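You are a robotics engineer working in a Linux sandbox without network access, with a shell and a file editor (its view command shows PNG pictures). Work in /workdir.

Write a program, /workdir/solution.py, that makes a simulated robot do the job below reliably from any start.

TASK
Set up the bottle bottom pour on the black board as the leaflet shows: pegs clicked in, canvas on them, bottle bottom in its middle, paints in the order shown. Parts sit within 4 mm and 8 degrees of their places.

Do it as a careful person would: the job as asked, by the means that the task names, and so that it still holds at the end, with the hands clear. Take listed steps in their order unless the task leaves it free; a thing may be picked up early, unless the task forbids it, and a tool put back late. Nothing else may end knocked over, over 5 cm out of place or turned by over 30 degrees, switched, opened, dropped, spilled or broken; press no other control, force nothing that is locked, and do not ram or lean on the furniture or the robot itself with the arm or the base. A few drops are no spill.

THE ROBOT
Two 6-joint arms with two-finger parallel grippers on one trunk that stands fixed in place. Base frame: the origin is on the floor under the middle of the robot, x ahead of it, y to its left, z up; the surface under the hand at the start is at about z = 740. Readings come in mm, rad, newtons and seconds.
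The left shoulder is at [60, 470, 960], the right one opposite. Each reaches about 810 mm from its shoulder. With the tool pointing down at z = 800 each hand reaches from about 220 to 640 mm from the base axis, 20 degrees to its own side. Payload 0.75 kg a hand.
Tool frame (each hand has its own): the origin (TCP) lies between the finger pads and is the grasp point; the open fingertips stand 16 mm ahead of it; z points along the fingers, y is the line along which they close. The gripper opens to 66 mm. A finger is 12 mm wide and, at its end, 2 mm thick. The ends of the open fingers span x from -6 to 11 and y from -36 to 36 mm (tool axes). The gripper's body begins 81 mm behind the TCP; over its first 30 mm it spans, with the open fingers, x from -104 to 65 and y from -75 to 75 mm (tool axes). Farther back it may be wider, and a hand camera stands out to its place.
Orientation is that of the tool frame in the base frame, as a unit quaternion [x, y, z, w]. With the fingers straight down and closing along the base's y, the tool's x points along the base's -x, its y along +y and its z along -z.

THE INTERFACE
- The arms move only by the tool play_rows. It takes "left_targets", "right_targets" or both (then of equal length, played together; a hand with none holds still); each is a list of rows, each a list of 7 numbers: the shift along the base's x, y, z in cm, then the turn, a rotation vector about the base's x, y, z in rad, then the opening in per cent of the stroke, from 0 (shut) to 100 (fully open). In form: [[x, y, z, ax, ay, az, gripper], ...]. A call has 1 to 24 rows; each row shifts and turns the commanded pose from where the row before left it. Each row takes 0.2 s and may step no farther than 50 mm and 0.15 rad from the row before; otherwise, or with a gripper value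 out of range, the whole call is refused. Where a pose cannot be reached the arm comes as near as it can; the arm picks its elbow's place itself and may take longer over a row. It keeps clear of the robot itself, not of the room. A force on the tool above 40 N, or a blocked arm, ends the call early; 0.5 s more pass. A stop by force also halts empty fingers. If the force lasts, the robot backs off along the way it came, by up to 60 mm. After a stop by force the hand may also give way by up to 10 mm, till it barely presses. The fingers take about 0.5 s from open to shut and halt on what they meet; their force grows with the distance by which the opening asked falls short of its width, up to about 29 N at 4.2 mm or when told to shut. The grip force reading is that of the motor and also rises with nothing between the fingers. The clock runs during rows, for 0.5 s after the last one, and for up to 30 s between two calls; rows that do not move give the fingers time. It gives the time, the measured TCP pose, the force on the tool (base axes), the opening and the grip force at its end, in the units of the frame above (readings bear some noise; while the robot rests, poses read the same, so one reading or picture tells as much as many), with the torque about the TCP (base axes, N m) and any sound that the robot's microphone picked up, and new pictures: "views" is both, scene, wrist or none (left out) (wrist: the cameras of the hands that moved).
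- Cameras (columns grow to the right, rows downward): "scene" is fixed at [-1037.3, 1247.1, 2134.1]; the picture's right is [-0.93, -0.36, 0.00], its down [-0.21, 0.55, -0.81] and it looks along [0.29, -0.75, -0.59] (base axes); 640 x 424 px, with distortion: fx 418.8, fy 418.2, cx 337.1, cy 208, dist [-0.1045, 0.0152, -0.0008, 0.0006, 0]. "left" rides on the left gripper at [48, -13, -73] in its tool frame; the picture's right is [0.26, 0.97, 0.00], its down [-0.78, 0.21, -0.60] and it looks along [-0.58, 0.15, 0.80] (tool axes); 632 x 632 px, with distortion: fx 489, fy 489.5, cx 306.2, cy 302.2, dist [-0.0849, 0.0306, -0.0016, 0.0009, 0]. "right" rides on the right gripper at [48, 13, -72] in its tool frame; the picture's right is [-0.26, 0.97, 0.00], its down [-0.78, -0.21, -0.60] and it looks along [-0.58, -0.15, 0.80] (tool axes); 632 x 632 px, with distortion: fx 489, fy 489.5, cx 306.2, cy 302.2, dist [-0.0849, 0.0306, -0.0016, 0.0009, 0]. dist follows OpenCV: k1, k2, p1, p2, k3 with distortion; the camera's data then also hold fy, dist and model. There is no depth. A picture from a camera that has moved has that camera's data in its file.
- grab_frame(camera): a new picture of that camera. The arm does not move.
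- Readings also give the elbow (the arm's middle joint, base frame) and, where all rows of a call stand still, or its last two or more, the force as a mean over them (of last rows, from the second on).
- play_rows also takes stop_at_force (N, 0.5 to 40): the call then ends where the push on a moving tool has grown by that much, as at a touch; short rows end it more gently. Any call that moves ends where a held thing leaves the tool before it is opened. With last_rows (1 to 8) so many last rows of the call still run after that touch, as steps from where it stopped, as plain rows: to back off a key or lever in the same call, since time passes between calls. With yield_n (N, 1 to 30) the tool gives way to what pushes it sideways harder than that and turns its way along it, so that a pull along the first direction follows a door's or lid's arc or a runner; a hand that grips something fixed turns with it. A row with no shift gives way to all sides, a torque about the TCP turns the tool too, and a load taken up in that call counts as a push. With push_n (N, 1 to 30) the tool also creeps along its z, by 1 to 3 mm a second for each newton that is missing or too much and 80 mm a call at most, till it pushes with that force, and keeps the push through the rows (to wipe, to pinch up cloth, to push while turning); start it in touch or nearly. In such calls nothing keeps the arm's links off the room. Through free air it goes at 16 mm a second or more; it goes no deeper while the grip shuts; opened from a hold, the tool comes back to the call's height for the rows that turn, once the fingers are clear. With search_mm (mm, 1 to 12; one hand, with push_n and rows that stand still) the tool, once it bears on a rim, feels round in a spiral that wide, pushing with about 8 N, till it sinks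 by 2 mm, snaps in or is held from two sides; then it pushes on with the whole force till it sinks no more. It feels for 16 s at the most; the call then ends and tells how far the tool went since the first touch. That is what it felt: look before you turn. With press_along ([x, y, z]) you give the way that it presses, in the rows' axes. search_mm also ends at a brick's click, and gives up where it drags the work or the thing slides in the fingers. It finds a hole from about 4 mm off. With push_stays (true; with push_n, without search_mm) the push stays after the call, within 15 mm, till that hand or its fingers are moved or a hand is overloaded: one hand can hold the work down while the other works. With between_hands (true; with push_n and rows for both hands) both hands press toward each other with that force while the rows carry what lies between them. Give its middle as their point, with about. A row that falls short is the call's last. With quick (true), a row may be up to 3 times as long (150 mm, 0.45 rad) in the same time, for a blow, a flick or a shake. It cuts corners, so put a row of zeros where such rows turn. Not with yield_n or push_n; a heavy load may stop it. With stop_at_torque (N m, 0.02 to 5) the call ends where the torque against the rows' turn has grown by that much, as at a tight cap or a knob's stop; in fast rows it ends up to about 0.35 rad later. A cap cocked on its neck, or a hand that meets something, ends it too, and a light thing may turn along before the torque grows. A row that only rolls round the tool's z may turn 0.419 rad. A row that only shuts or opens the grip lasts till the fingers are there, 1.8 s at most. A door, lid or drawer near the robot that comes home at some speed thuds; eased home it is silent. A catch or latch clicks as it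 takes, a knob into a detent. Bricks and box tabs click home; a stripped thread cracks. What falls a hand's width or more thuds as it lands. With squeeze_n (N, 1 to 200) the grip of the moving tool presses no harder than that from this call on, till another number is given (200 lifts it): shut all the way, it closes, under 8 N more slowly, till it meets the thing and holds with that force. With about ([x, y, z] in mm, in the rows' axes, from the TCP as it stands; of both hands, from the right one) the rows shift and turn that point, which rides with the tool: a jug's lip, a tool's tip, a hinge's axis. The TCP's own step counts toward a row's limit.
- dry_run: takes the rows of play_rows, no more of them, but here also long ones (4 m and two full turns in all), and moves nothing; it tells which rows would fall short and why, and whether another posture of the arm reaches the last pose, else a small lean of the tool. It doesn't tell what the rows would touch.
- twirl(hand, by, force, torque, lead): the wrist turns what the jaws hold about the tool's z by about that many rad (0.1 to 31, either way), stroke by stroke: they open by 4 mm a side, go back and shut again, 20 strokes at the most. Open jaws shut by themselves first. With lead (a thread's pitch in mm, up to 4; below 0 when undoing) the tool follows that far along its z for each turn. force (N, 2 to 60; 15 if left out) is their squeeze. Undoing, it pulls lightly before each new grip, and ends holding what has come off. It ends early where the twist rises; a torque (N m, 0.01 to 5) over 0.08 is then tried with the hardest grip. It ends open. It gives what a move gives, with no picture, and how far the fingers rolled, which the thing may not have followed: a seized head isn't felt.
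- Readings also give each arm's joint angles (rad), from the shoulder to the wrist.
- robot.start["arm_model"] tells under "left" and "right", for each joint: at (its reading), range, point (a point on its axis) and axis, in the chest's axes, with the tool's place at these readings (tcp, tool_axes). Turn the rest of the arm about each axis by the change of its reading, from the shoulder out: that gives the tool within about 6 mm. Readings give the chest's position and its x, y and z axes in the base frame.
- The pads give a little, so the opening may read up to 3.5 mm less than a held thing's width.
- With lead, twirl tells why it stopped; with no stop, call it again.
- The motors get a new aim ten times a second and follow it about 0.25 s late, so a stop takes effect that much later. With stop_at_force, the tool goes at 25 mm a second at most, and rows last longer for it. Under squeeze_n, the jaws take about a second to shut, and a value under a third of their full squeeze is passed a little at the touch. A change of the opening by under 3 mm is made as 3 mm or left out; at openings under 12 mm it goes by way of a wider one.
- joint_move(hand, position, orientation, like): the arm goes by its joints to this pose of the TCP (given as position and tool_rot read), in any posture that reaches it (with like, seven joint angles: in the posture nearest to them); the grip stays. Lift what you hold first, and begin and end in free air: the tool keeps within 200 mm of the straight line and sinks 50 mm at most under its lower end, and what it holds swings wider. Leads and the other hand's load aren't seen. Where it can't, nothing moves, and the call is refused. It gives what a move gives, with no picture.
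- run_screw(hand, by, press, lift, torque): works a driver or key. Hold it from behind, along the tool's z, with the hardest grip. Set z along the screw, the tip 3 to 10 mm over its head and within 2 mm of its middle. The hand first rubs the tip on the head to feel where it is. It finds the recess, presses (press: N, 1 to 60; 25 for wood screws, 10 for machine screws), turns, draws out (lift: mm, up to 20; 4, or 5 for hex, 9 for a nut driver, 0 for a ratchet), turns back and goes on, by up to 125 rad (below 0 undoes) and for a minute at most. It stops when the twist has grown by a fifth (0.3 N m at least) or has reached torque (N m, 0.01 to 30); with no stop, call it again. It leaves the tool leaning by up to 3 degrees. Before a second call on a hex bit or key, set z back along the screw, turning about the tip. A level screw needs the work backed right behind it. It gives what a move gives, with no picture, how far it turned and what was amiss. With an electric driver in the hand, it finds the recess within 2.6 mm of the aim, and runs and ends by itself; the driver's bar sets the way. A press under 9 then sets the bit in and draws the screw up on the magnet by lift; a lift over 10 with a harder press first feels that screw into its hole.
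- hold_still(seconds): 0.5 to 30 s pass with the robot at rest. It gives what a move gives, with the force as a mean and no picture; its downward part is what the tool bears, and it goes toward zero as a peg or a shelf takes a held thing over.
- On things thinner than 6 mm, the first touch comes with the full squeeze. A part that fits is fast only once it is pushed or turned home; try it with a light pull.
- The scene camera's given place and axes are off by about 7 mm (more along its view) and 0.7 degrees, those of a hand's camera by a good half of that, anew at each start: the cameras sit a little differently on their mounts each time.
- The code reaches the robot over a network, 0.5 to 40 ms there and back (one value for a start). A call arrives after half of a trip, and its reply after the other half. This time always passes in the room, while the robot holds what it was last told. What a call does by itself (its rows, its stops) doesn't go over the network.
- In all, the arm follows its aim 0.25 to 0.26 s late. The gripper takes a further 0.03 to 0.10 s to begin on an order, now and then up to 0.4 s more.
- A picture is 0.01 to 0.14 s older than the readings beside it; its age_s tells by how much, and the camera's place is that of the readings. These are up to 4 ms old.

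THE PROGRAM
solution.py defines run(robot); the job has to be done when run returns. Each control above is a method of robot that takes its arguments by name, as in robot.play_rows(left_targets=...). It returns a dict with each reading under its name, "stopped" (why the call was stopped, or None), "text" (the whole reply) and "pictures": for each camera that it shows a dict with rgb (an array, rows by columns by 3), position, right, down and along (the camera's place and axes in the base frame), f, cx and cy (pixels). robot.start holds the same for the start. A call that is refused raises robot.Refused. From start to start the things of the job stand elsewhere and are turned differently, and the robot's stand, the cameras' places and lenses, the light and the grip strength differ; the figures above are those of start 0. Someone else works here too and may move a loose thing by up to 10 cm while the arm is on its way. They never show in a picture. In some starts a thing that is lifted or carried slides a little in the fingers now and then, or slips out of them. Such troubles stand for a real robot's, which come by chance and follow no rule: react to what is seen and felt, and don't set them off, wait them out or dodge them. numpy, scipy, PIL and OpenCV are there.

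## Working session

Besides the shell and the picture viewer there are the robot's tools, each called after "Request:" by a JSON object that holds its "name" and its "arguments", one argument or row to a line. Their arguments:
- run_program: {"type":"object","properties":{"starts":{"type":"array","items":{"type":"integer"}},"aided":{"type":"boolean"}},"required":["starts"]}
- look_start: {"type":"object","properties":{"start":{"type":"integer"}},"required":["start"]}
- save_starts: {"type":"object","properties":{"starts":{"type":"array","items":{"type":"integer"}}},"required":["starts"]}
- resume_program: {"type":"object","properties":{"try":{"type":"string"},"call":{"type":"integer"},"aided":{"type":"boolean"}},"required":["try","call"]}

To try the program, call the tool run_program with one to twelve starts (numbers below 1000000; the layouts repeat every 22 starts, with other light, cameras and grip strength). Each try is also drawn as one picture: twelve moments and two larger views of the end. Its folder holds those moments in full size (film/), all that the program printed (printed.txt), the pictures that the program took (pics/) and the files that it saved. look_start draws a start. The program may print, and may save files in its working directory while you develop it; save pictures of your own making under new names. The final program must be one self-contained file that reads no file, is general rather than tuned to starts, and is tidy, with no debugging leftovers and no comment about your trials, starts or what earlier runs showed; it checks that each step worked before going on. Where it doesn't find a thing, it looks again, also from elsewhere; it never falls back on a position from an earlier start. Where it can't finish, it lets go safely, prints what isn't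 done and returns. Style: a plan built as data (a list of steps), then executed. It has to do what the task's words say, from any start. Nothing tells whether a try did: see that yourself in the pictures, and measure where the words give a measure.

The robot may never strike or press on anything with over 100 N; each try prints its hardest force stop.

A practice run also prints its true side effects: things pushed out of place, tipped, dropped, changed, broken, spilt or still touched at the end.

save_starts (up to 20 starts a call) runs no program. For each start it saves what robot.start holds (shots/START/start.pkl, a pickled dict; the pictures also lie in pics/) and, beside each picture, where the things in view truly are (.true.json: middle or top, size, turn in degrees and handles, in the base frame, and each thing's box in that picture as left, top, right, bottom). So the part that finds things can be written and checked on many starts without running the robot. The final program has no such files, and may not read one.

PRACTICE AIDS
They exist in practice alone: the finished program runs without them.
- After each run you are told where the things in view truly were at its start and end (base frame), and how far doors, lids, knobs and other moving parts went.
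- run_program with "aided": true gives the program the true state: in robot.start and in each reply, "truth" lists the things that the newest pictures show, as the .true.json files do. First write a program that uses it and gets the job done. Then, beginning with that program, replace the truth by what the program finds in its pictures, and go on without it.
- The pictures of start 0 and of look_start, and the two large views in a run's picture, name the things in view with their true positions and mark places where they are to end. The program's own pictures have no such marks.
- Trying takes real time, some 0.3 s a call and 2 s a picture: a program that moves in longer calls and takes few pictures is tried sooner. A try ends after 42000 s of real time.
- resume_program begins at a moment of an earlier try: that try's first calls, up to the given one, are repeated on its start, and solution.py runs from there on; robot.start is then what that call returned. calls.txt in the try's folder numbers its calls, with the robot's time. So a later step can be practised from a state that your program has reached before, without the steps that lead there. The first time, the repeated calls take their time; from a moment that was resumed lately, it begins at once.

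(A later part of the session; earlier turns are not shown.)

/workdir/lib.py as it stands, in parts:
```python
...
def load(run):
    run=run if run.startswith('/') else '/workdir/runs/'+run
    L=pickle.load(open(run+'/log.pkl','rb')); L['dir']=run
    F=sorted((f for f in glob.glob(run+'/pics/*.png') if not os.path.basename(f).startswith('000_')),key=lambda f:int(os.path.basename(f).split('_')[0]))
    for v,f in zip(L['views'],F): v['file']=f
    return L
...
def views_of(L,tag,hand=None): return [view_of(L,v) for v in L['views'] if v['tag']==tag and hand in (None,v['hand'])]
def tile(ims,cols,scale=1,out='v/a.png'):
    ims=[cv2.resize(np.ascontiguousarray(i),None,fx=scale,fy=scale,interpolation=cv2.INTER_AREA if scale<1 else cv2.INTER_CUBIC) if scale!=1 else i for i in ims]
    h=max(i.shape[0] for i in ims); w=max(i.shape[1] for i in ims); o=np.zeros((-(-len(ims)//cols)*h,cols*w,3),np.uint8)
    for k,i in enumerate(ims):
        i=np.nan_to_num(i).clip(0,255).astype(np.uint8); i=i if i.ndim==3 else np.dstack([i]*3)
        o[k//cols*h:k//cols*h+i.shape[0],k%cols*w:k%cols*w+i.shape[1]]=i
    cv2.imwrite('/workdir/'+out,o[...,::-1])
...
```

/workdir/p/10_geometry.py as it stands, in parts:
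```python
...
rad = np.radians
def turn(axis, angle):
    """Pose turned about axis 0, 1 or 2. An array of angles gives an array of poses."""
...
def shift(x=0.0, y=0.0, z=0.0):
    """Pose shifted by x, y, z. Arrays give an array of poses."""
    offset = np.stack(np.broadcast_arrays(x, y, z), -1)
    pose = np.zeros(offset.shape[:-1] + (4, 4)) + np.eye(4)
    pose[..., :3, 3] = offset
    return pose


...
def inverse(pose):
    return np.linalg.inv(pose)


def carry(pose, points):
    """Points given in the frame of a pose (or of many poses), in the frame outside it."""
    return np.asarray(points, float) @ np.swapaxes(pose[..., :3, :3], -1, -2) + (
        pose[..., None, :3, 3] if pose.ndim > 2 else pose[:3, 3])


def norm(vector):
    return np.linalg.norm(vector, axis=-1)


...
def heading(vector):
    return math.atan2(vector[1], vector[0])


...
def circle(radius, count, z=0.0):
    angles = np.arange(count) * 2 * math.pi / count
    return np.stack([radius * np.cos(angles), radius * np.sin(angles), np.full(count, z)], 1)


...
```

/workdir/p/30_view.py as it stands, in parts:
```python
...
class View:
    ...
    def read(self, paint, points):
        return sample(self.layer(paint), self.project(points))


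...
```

View /workdir/v/a.png

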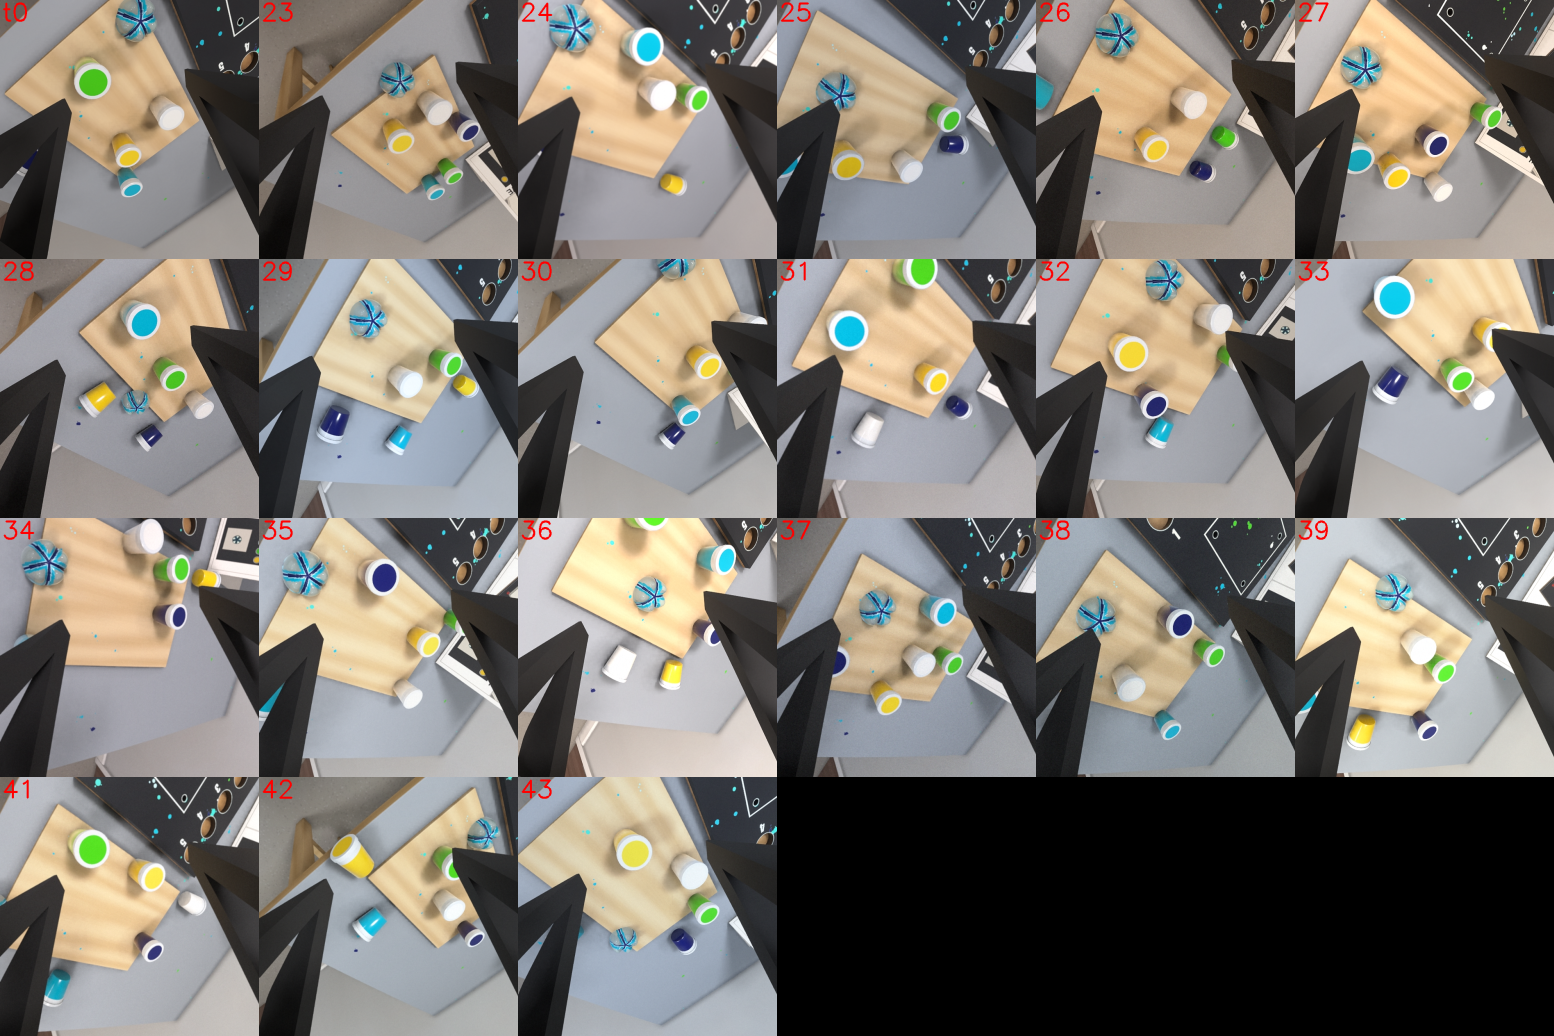

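```bash
cd /workdir; cat >> lib.py <<'E'
def colour(rgb): return rgb
def truths(L):
    T={}
    for t in list(L['start'].get('truth') or [])+[t for v in L['views'] for t in (v['truth'] or [])]:
        k=(t['name'],)+tuple(t['centre'])
        if not any(o[0]==k[0] and norm(np.subtract(o[1:],k[1:]))<8 for o in T): T[k]=t
    B=[t for t in T.values() if 'black' in t['name']][0]
    A=L['board']@inverse(shift(B['centre'][0],B['centre'][1],761)@turn(2,rad(B['yaw'])))
    return [dict(t,at=carry(A,t['centre']),yw=rad(t['yaw'])+heading(A[:,0])) for t in T.values()]
def plane(view,pose,w,h,res,gridstep=None):
    x,y=np.meshgrid(np.arange(-w,w,res),np.arange(h,-h,-res)); im=np.nan_to_num(view.read(colour,carry(pose,np.stack([x,y,0*x],-1)))).clip(0,255).astype(np.uint8)
    return gridded(im,w,h,res,gridstep) if gridstep else im
def gridded(im,w,h,res,g):
    im=np.ascontiguousarray(np.nan_to_num(im).clip(0,255).astype(np.uint8))
    for a in np.arange(-(w//g)*g,w,g):
        for b in np.arange(-(h//g)*g,h,g): cv2.circle(im,(round((a+w)/res),round((h-b)/res)),2 if a%(5*g)==0 and b%(5*g)==0 else 1,(255,0,255) if a==0 or b==0 else (0,200,0),-1)
    return im
E
python - <<'E'
from lib import *
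L=load('010_start0'); T=truths(L); V=views_of(L,'leaflet'); lf=[t for t in T if 'leaflet' in t['name']][0]; print(lf['at'],np.degrees(lf['yw']))
# triangulate corners by hand-free plane search: best agreement of all views
W=V+views_of(L,'cal')+views_of(L,'survey'); base=shift(*lf['at'][:2],740)@turn(2,lf['yw']); best=[]
x,y=np.meshgrid(np.arange(-200,200,3.),np.arange(10,280,3.)); P=np.stack([x,y,0*x],-1)
def pose(p): return base@turn(2,p[2]/100)@shift(y=p[0])@turn(0,rad(p[1]))
def cost(p):
    I=np.array([v.read(paleness,carry(pose(p),P)) for v in W]); I=I/np.array([np.nanpercentile(i,80) if np.isfinite(i).sum()>300 else np.nan for i in I])[:,None,None]; return np.nanmean(abs(I-np.nanmedian(I,0)))
import warnings; warnings.simplefilter('ignore')
from scipy.optimize import minimize
r=minimize(cost,[-96,63,0],method='Nelder-Mead',options=dict(initial_simplex=[[-96,63,0],[-90,63,0],[-96,60,0],[-96,63,1]],xatol=.1,fatol=1e-4)); print(r.x,r.fun)
Pz=pose(r.x)@shift(y=150)
ims=[plane(v,Pz,230,170,0.6,10) for v in V]
cb=[t for t in T if 'canvas board' in t['name']][0]; C=shift(*cb['at'][:2],0)@turn(2,cb['yw']); S=views_of(L,'survey','left')
ims+=[plane(S[0],C@shift(z=761)@turn(2,-np.pi/2),230,130,0.6,10),plane(S[4],C@shift(z=761)@turn(2,-np.pi/2),230,130,0.6,10)]
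tile(ims,2)
E
```

```text
[788.3  -24.74 873.  ] -92.6267509398216
[-97.2   59.91  -0.51] 0.018679759289047086
```

View /workdir/v/a.png

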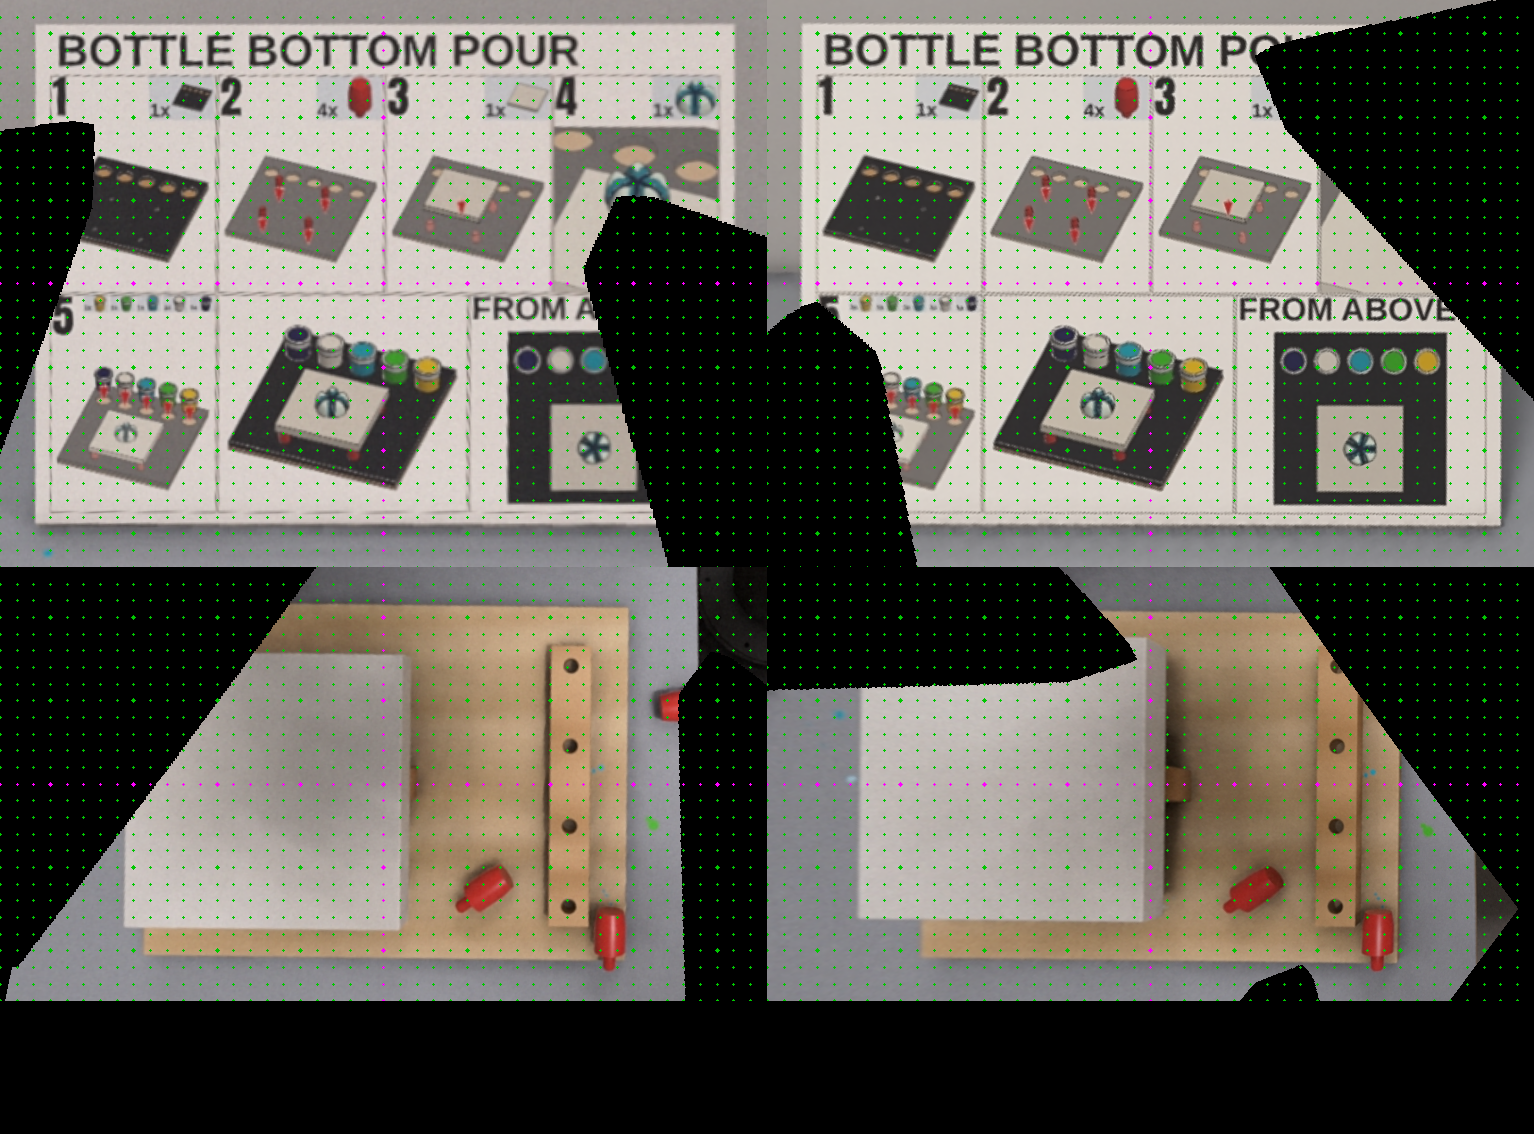

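```bash
cd /workdir && cat build.sh && wc -l p/*.py d/*.py *.py && cat p/10_geometry.py p/20_body.py
```

```text
#!/bin/bash
# build.sh [dev files...]: solution.py = p/*.py + dev files
cd /workdir; cat p/*.py > solution.py; for f in "$@"; do cat d/$f.py >> solution.py; done; python -m py_compile solution.py && wc -l solution.py
  117 p/10_geometry.py
  102 p/20_body.py
  222 p/30_view.py
   44 p/40_board.py
  199 p/50_arm.py
   54 p/60_calibrate.py
   31 d/log.py
   37 d/survey.py
   78 bfit.py
   31 cal.py
   32 cal2.py
   10 calchk.py
   31 calx.py
   14 calx2.py
   15 dev.py
   60 fing.py
   22 fing2.py
   45 lib.py
   17 mont.py
  808 solution.py
   11 tab.py
   11 tab2.py
   18 tc.py
 2009 total
"""Sets up the bottle bottom pour: pegs, canvas, bottle bottom and paints on the black board.

The arms first calibrate themselves on the markings of the board. Every part is then found by
fitting its outline to pictures of the hand cameras, brought to its place and looked at again.
Lengths are in mm, angles in rad; a pose is a 4 x 4 matrix in the calibrated base frame.
"""
import itertools
import math
from dataclasses import dataclass, field

import cv2
import numpy as np
from scipy.optimize import least_squares
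from scipy.spatial.transform import Rotation


class Trouble(Exception):
    """Something did not go as planned; the step looks again and has another go."""


# ------------------------------------------------------------------------------ geometry

X, Y, Z = np.eye(3)
rad = np.radians


def turn(axis, angle):
    """Pose turned about axis 0, 1 or 2. An array of angles gives an array of poses."""
    angle = np.asarray(angle, float)
    i, j = (axis + 1) % 3, (axis + 2) % 3
    pose = np.zeros(angle.shape + (4, 4))
    pose[..., axis, axis] = pose[..., 3, 3] = 1
    pose[..., i, i] = pose[..., j, j] = np.cos(angle)
    pose[..., j, i] = np.sin(angle)
    pose[..., i, j] = -np.sin(angle)
    return pose


def shift(x=0.0, y=0.0, z=0.0):
    """Pose shifted by x, y, z. Arrays give an array of poses."""
    offset = np.stack(np.broadcast_arrays(x, y, z), -1)
    pose = np.zeros(offset.shape[:-1] + (4, 4)) + np.eye(4)
    pose[..., :3, 3] = offset
    return pose


def make_pose(rotation, position):
    pose = shift(*position)
    pose[:3, :3] = rotation
    return pose


def twist(vector):
    """Pose from a shift and a rotation vector."""
    return make_pose(Rotation.from_rotvec(vector[3:]).as_matrix(), vector[:3])


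def difference(a, b):
    """Shift and rotation vector, in base axes, that take pose b to pose a."""
    rotation = Rotation.from_matrix(a[:3, :3] @ b[:3, :3].T)
    return np.r_[a[:3, 3] - b[:3, 3], rotation.as_rotvec()]


def displaced(pose, step):
    """The pose shifted and turned about its own origin, in base axes."""
    return make_pose(twist(step)[:3, :3] @ pose[:3, :3], pose[:3, 3] + step[:3])


def inverse(pose):
    return np.linalg.inv(pose)


def carry(pose, points):
    """Points given in the frame of a pose (or of many poses), in the frame outside it."""
    return np.asarray(points, float) @ np.swapaxes(pose[..., :3, :3], -1, -2) + (
        pose[..., None, :3, 3] if pose.ndim > 2 else pose[:3, 3])


def norm(vector):
    return np.linalg.norm(vector, axis=-1)


def unit(vector):
    return vector / np.maximum(norm(vector), 1e-9)[..., None]


def wrap(angle, period=2 * math.pi):
    return (angle + period / 2) % period - period / 2


def heading(vector):
    return math.atan2(vector[1], vector[0])


def lean(pose):
    """Angle between the z axis of a pose and the vertical."""
    return math.acos(np.clip(pose[2, 2], -1, 1))


def grid(*axes):
    """All combinations of the values on the axes, as one flat array per axis."""
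    return [axis.ravel() for axis in np.meshgrid(*axes, indexing='ij')]


def circle(radius, count, z=0.0):
    angles = np.arange(count) * 2 * math.pi / count
    return np.stack([radius * np.cos(angles), radius * np.sin(angles), np.full(count, z)], 1)


DOWNWARD = turn(1, math.pi)


def pointing(azimuth, tilt, roll=0.0):
    """Orientation with z down, tilted toward an azimuth and then rolled about z."""
    return turn(2, azimuth) @ turn(1, -np.asarray(tilt)) @ DOWNWARD @ turn(2, roll)


# ------------------------------------------------------------------------------ the robot's body

SHOULDERS = {'left': (60, 470, 960), 'right': (60, -470, 960)}
SIDES = {'left': 1, 'right': -1}
JOINT_SLOTS = [0, 1, 3, 4, 5, 6]
JOINT_SIGNS = {'left': np.array([-1, 1, 1, -1, 1, -1]), 'right': np.ones(6)}
JOINT_RANGES = np.array([[-3.054, -1.815, 0.035, -3.054, -1.832, -3.054],
                         [3.054, 1.221, 3.106, 3.054, 2.199, 3.054]])
JOINT_AXES = [2, 1, 1, 2, 1, 2]
ELBOW_OFFSET, LINK, HAND = 60.0, 300.0, 199.7
STROKE = 66.0
FINGERTIP = 16.0


def joint_frames(q):
    """Frames of the six joints and of the tool, seen from the shoulder."""
    links = [shift(), shift(ELBOW_OFFSET, 0, LINK), shift(z=LINK), shift(), shift(), shift(z=HAND)]
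    frames, pose = [], np.eye(4)
    for j, (axis, link) in enumerate(zip(JOINT_AXES, links)):
        pose = pose @ turn(axis, q[..., j])
        frames.append(pose)
        pose = pose @ link
    return frames + [pose]


def jacobian(q):
    *frames, tool = joint_frames(q)
    axes = np.array([frame[:3, axis] for frame, axis in zip(frames, JOINT_AXES)])
    levers = tool[:3, 3] - np.array([frame[:3, 3] for frame in frames])
    return np.vstack([np.cross(axes, levers).T, axes.T])


def joint_angles(tool, bend):
    """Angles for tool poses seen from the shoulder, with the wrist bent to side +1 or -1."""
    wrist = tool[..., :3, 3] - HAND * tool[..., :3, 2]
    upper, kink = math.hypot(ELBOW_OFFSET, LINK), math.atan2(ELBOW_OFFSET, LINK)
    cosine = (norm(wrist) ** 2 - upper ** 2 - LINK ** 2) / (2 * upper * LINK)
    elbow = np.arccos(np.where(abs(cosine) < 1, cosine, np.nan))
    waist = np.arctan2(wrist[..., 1], wrist[..., 0])
    shoulder = (np.arctan2(norm(wrist[..., :2]), wrist[..., 2]) - kink
                - np.arctan2(LINK * np.sin(elbow), upper + LINK * np.cos(elbow)))
    m = np.swapaxes(turn(2, waist) @ turn(1, shoulder + elbow + kink), -1, -2) @ tool
    return np.stack([waist, shoulder, elbow + kink,
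                     np.arctan2(bend * m[..., 1, 2], bend * m[..., 0, 2]),
                     bend * np.arccos(np.clip(m[..., 2, 2], -1, 1)),
                     np.arctan2(bend * m[..., 2, 1], -bend * m[..., 2, 0])], -1)


# Sections of a finger: z, least and greatest x, and y of its two faces beyond half the gap.
FINGER = np.array([[16, -2, 8, 0, 2.5], [8, -5, 10, 0.7, 6], [0, -7.5, 11.5, 1.5, 9],
                   [-10, -11, 13.5, 2.5, 13.5], [-20, -14.5, 15.5, 3, 17.5],
                   [-30, -18, 17.5, 4, 22], [-40, -21, 20, 5, 26], [-54, -25, 25, 5, 32],
                   [-70, -22, 22, 4, 33]])
# The rest of the hand as balls: x, y, z and radius.
PALM = np.array([(x, y, -91, 16) for x in (-9, 9) for y in range(-63, 64, 18)]
                + [(x, y, z, 12) for x, z in ((-94, -106), (-72, -132), (-68, -112), (-88, -122))
                   for y in (-14, 14)]
                + [(55, y, -82, 13) for y in (-13, 13)]
                + [(34, 0, -92, 14), (-45, 0, -125, 22), (0, 0, -125, 38), (0, 0, -160, 48),
                   (0, 0, -200, 42)], float)


def finger_corners(gap, side):
    return np.array([(x, side * (gap / 2 + y), z) for z, x0, x1, y0, y1 in FINGER
                     for x in (x0, (x0 + x1) / 2, x1) for y in (y0, y1)])


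def hand_balls(gap):
    """The hand at a finger gap as balls; far from the tips they are given a little extra room."""
    corners = np.vstack([finger_corners(gap, 1), finger_corners(gap, -1)])
    return np.vstack([np.c_[corners, np.clip((8 - corners[:, 2]) / 20, 0, 3)], PALM])


@dataclass
class Block:
    """An obstacle: a box, or a cylinder about z, centred on a pose."""
    pose: np.ndarray
    half: tuple
    round: bool = False

    def distance(self, points):
        local = abs((points - self.pose[:3, 3]) @ self.pose[:3, :3])
        if self.round:
            outside = [np.hypot(local[..., 0], local[..., 1]) - self.half[0]]
        else:
            outside = [local[..., 0] - self.half[0], local[..., 1] - self.half[1]]
        outside = np.array(outside + [local[..., 2] - self.half[2]])
        return np.sqrt((np.maximum(outside, 0) ** 2).sum(0)) + np.minimum(outside.max(0), 0)


def clearance(points, radii, blocks):
    """Least distance from each set of balls (sets by balls by 3) to the blocks."""
    least = np.full(len(points), 200.0)
    middles = points.mean(1)
    spreads = (norm(points - middles[:, None]) + radii).max(1)
    for block in blocks:
        near = block.distance(middles) - spreads < least
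        if near.any():
            least[near] = np.minimum(least[near], (block.distance(points[near]) - radii).min(1))
    return least
```

```bash
cd /workdir && cat p/30_view.py p/40_board.py
```

```text
# ------------------------------------------------------------------------------ pictures

def nominal_mount(hand):
    """Pose of a hand's camera (x right, y down, z ahead) in the tool frame, as designed."""
    side = SIDES[hand]
    return (shift(48.2, -12.7 * side, -72) @ turn(2, rad(165.15) * side) @ turn(1, rad(36.64))
            @ turn(2, rad(-90)))


def sample(image, pixels):
    """Values of a float image at pixel places; NaN outside of it."""
    flat = np.nan_to_num(pixels, nan=-9).reshape(-1, 2).astype(np.float32)
    padded = np.vstack([flat, np.zeros((-len(flat) % 1024 or 1024, 2), np.float32)])
    values = cv2.remap(image, padded.reshape(-1, 1024, 2), None, cv2.INTER_LINEAR,
                       borderMode=cv2.BORDER_CONSTANT, borderValue=(np.nan,) * 4)
    tail = image.shape[2:]
    return values.reshape(-1, *tail)[:len(flat)].reshape(pixels.shape[:-1] + tail)


class View:
    """A picture of a hand camera with the pose that it was taken from."""

    def __init__(self, picture, tool, mount, gap):
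        self.rgb = np.asarray(picture['rgb'], np.uint8)
        self.lens = np.array([[picture['f'], 0, picture['cx']],
                              [0, picture.get('fy', picture['f']), picture['cy']], [0, 0, 1]])
        self.distortion = np.array(picture.get('dist', np.zeros(5)), float)
        self.tool, self.pose, self.gap = tool, tool @ mount, gap
        self.layers = {}
        hidden = np.zeros(self.rgb.shape[:2], np.uint8)
        for side in (1, -1):
            corners = self.project(carry(tool, finger_corners(gap, side)[:48]), clip=False)
            cv2.fillConvexPoly(hidden, cv2.convexHull(corners.round().astype(np.int32)), 1)
        self.fingers = cv2.dilate(hidden, np.ones((7, 7), np.uint8)) > 0

    @property
    def eye(self):
        return self.pose[:3, 3]

    def project(self, points, clip=True):
        """Pixel places of points; NaN for those far outside the field of view."""
        local = (np.asarray(points, float) - self.eye) @ self.pose[:3, :3]
        depth = np.maximum(local[..., 2], 1e-3)
        x, y = local[..., 0] / depth, local[..., 1] / depth
        k1, k2, p1, p2 = self.distortion[:4]
        square = np.minimum(x * x + y * y, 1.4)
        radial = 1 + k1 * square + k2 * square ** 2
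        bent = np.stack([x * radial + 2 * p1 * x * y + p2 * (square + 2 * x * x),
                         y * radial + p1 * (square + 2 * y * y) + 2 * p2 * x * y], -1)
        pixels = bent * self.lens[[0, 1], [0, 1]] + self.lens[:2, 2]
        return np.where((square < 1.4)[..., None], pixels, np.nan) if clip else pixels

    def rays(self, pixels):
        flat = np.asarray(pixels, float).reshape(-1, 1, 2)
        ideal = cv2.undistortPoints(flat, self.lens, self.distortion).reshape(-1, 2)
        return unit(np.c_[ideal, np.ones(len(ideal))]) @ self.pose[:3, :3].T

    def on_level(self, pixels, z):
        """Where the rays through pixels meet the level plane at height z."""
        rays = self.rays(pixels)
        return self.eye + rays * ((z - self.eye[2]) / np.minimum(rays[:, 2:], -1e-3))

    def layer(self, paint):
        """The float image paint(rgb), with NaN where the fingers hide the scene."""
        if paint not in self.layers:
            image = np.array(paint(self.rgb.astype(np.float32)), np.float32)
            image[self.fingers] = np.nan
            self.layers[paint] = image
        return self.layers[paint]

    def read(self, paint, points):
        return sample(self.layer(paint), self.project(points))


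def paleness(rgb):
    return rgb.min(2)


def level_grid(centre, reach, step):
    """Points of a square, level grid: rows run along y, columns along x."""
    ticks = np.arange(-reach, reach + step / 2, step)
    x, y = np.meshgrid(ticks, ticks)
    return np.stack([x, y, 0 * x], -1) + centre


# ------------------------------------------------------------------------------ fitting outlines

@dataclass
class Outline:
    """Points on the contours of a thing, in its frame, with the directions across them.

    A width above 0 marks a bright line of that width; 0 an edge with the thing on the inner side.
    """
    points: np.ndarray
    across: np.ndarray
    along: np.ndarray
    width: np.ndarray

    def __add__(self, other):
        return Outline(*(np.concatenate(pair) for pair in zip(vars(self).values(),
                                                              vars(other).values())))

    def __getitem__(self, index):
        return Outline(*(part[index] for part in vars(self).values()))

    def at(self, pose):
        rotation = pose[:3, :3].T
        return Outline(carry(pose, self.points), self.across @ rotation, self.along @ rotation,
                       self.width)


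def ring(radius, count, z=0.0, width=0.0):
    outward = circle(1, count)
    return Outline(circle(radius, count, z), outward, np.cross(Z, outward), np.full(count, width))


def rectangle(half_x, half_y, count, width=0.0):
    spread = np.linspace(-0.93, 0.93, count)[:, None]
    sides = []
    for outward, along, out, half in ((X, Y, half_x, half_y), (Y, X, half_y, half_x)):
        for sign in (1, -1):
            sides.append(Outline(sign * out * outward + spread * half * along,
                                 np.tile(sign * outward, (count, 1)), np.tile(along, (count, 1)),
                                 np.full(count, width)))
    return sum(sides[1:], sides[0])


def image_normals(view, outline):
    """Pixels of an outline, its outward normals in the picture, and pixels per mm across it."""
    pixels = view.project(outline.points)
    normals = unit(view.project(outline.points + 0.1 * outline.along) - pixels)[:, ::-1] * [1, -1]
    scale = ((view.project(outline.points + 0.1 * outline.across) - pixels) * normals).sum(1) * 10
    return pixels, normals * np.where(scale < 0, -1, 1)[:, None], abs(scale)


def snap(view, outline, paint, span, contrast):
    """Seeks each point of an outline across it, up to span mm away, in a layer of the view.

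    Returns the indices of the points found, their pixels, the normals there, and how many of the
    points were in sight.
    """
    pixels, normals, scale = image_normals(view, outline)
    reach = np.clip(span * view.lens[0, 0] / norm(outline.points - view.eye), 2.0, 45.0)
    flank = np.clip(np.nan_to_num(outline.width * scale) / 2 + 2, 2, 10)
    edge = outline.width == 0
    flank = np.round(np.where(edge, 1.5, flank) * 2).astype(int)
    half, pad = int(2 * reach.max()) + 3, flank.max()
    steps = np.arange(-half - pad, half + pad + 1) / 2
    profiles = sample(view.layer(paint), pixels[:, None] + steps[:, None] * normals[:, None])
    rows, columns = np.arange(len(pixels))[:, None], np.arange(pad, pad + 2 * half + 1)
    inner = profiles[rows, columns - flank[:, None]]
    outer = profiles[rows, columns + flank[:, None]]
    if profiles.ndim == 3:
        response = norm(inner - outer)
    else:
        response = np.where(edge[:, None], inner - outer,
                            profiles[rows, columns] - np.maximum(inner, outer))
    offsets = steps[columns]
    in_sight = np.isfinite(response[:, half])
    response = np.nan_to_num(response)
    weighted = response * np.clip(1 - 0.6 * (offsets / reach[:, None]) ** 2, 0, None)
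    best = np.where(abs(offsets) <= reach[:, None], weighted, 0).argmax(1)
    peak = response[rows[:, 0], best]
    around = abs(np.arange(len(offsets)) - best[:, None]) <= flank[:, None] + 1
    weights = np.clip(response - peak[:, None] / 2, 0, None) * around
    found = np.flatnonzero(in_sight & (peak > contrast))
    shifts = (weights[found] @ offsets) / weights[found].sum(1)
    return found, pixels[found] + shifts[:, None] * normals[found], normals[found], in_sight.sum()


@dataclass
class Fit:
    """The pose that fits best, and how many outline points in sight agree with it."""
    pose: np.ndarray
    hits: int
    in_sight: int
    points: np.ndarray
    spread: np.ndarray

    @property
    def share(self):
        return self.hits / max(self.in_sight, 1)


def fit_outline(views, outline_for, pose, freedom, spans, paint, contrast):
    """Moves a pose until the outline lies on what the views show.

    outline_for(eye) gives the outline as seen from a place in the thing's frame. freedom holds
    how far the pose may be expected to shift and turn, in base axes.
    """
    start, freedom = pose, np.array(freedom, float)
    for span in spans:
        matches, in_sight = [], 0
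        for view in views:
            outline = outline_for(carry(inverse(pose), view.eye))
            found, pixels, normals, count = snap(view, outline.at(pose), paint, span, contrast)
            in_sight += count
            if len(found):
                matches.append((view, outline.points[found], pixels, normals))
        if not matches:
            return Fit(start, 0, in_sight, np.zeros((0, 3)), freedom)
        for _ in range(4):
            rows, misses, tolerances = [], [], []
            for view, points, pixels, normals in matches:
                points = carry(pose, points)
                here = view.project(points, clip=False)
                slope = np.stack([((view.project(points + 0.1 * axis, clip=False) - here)
                                   * normals).sum(1) * 10 for axis in np.eye(3)], 1)
                rows.append(np.c_[slope, np.cross(points - pose[:3, 3], slope)] * freedom)
                misses.append(((pixels - here) * normals).sum(1))
                tolerances.append(np.maximum(norm(slope) * span / 3, 0.6))
            rows, misses, tolerances = map(np.concatenate, (rows, misses, tolerances))
            weights = 1 / (tolerances ** 2 + misses ** 2)
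            information = rows.T @ (rows * weights[:, None]) + np.eye(6)
            pull = rows.T @ (weights * misses) - difference(pose, start) / np.maximum(freedom, 1e-6)
            pose = displaced(pose, np.linalg.solve(information, pull) * freedom)
    agree = abs(misses) < np.maximum(tolerances * 1.5, 1.2)
    points = np.concatenate([match[1] for match in matches])[agree]
    return Fit(pose, int(agree.sum()), int(in_sight), points,
               np.sqrt(np.diag(np.linalg.inv(information))) * freedom)


# ------------------------------------------------------------------------------ the black board

TABLE = 740.0
BOARD_TOP, BOARD_HALF = 761.0, 150.0
SQUARE_MIDDLE = np.array([0, -50.0, 0])
HOLES = [SQUARE_MIDDLE + (62 * u, 62 * v, 0) for v in (1, -1) for u in (1, -1)]
SOCKETS = [np.array([58.0 * k, 102, 0]) for k in range(-2, 3)]
MARKINGS = sum([ring(5.7, 12, width=1.5).at(shift(*hole)) for hole in HOLES]
               + [ring(21.1, 24, width=1.5).at(shift(*socket)) for socket in SOCKETS],
               rectangle(78.1, 78.1, 30, width=2.5).at(shift(*SQUARE_MIDDLE)))


def seek_markings(view, guess, yaws):
    """Coarse pose of the board: its white lines are matched in a top view of the picture."""
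    step, reach, size = 2.0, 360, 200
    plan = view.read(paleness, level_grid([*guess[:2, 3], BOARD_TOP], reach, step))
    known = np.isfinite(plan)
    lines = cv2.morphologyEx(np.where(known, plan, 255), cv2.MORPH_TOPHAT, np.ones((5, 5)))
    lines = np.clip(lines - 6, 0, 30) * cv2.erode(known.astype(np.uint8), np.ones((5, 5)))
    lines = cv2.GaussianBlur(lines, (0, 0), 1.2)
    lines -= cv2.GaussianBlur(lines, (0, 0), 5)
    best = (-math.inf,)
    for scale, yaw in itertools.product((0.93, 0.965, 1, 1.035, 1.07), yaws):
        stencil = np.zeros((size, size), np.float32)
        dots = np.round(carry(turn(2, yaw), MARKINGS.points) * scale / step + size / 2).astype(int)
        stencil[dots[:, 1], dots[:, 0]] = 1
        _, score, _, corner = cv2.minMaxLoc(cv2.matchTemplate(lines, stencil, cv2.TM_CCORR))
        best = max(best, (score, scale, yaw, corner))
    _, scale, yaw, corner = best
    seen = np.r_[guess[:2, 3] + (np.array(corner) + size / 2) * step - reach, BOARD_TOP]
    return shift(*(view.eye + (seen - view.eye) / scale)) @ turn(2, yaw)


def fit_markings(views, guess, freedom, spans=(7, 5, 3, 1.5, 1.5)):
    return fit_outline(views, lambda eye: MARKINGS, guess, freedom, spans, paleness, 12)


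def board_as_seen(view, guess, yaw_doubt):
    """The pose at which one view sees the board, free in all six ways, or None."""
    yaws = heading(guess[:, 0]) + np.arange(-yaw_doubt, yaw_doubt + 0.01, rad(2.5))
    fit = fit_markings([view], seek_markings(view, guess, yaws), [30, 30, 30, 0.2, 0.2, 0.2])
    return fit if fit.hits > 110 and fit.share > 0.7 else None
```

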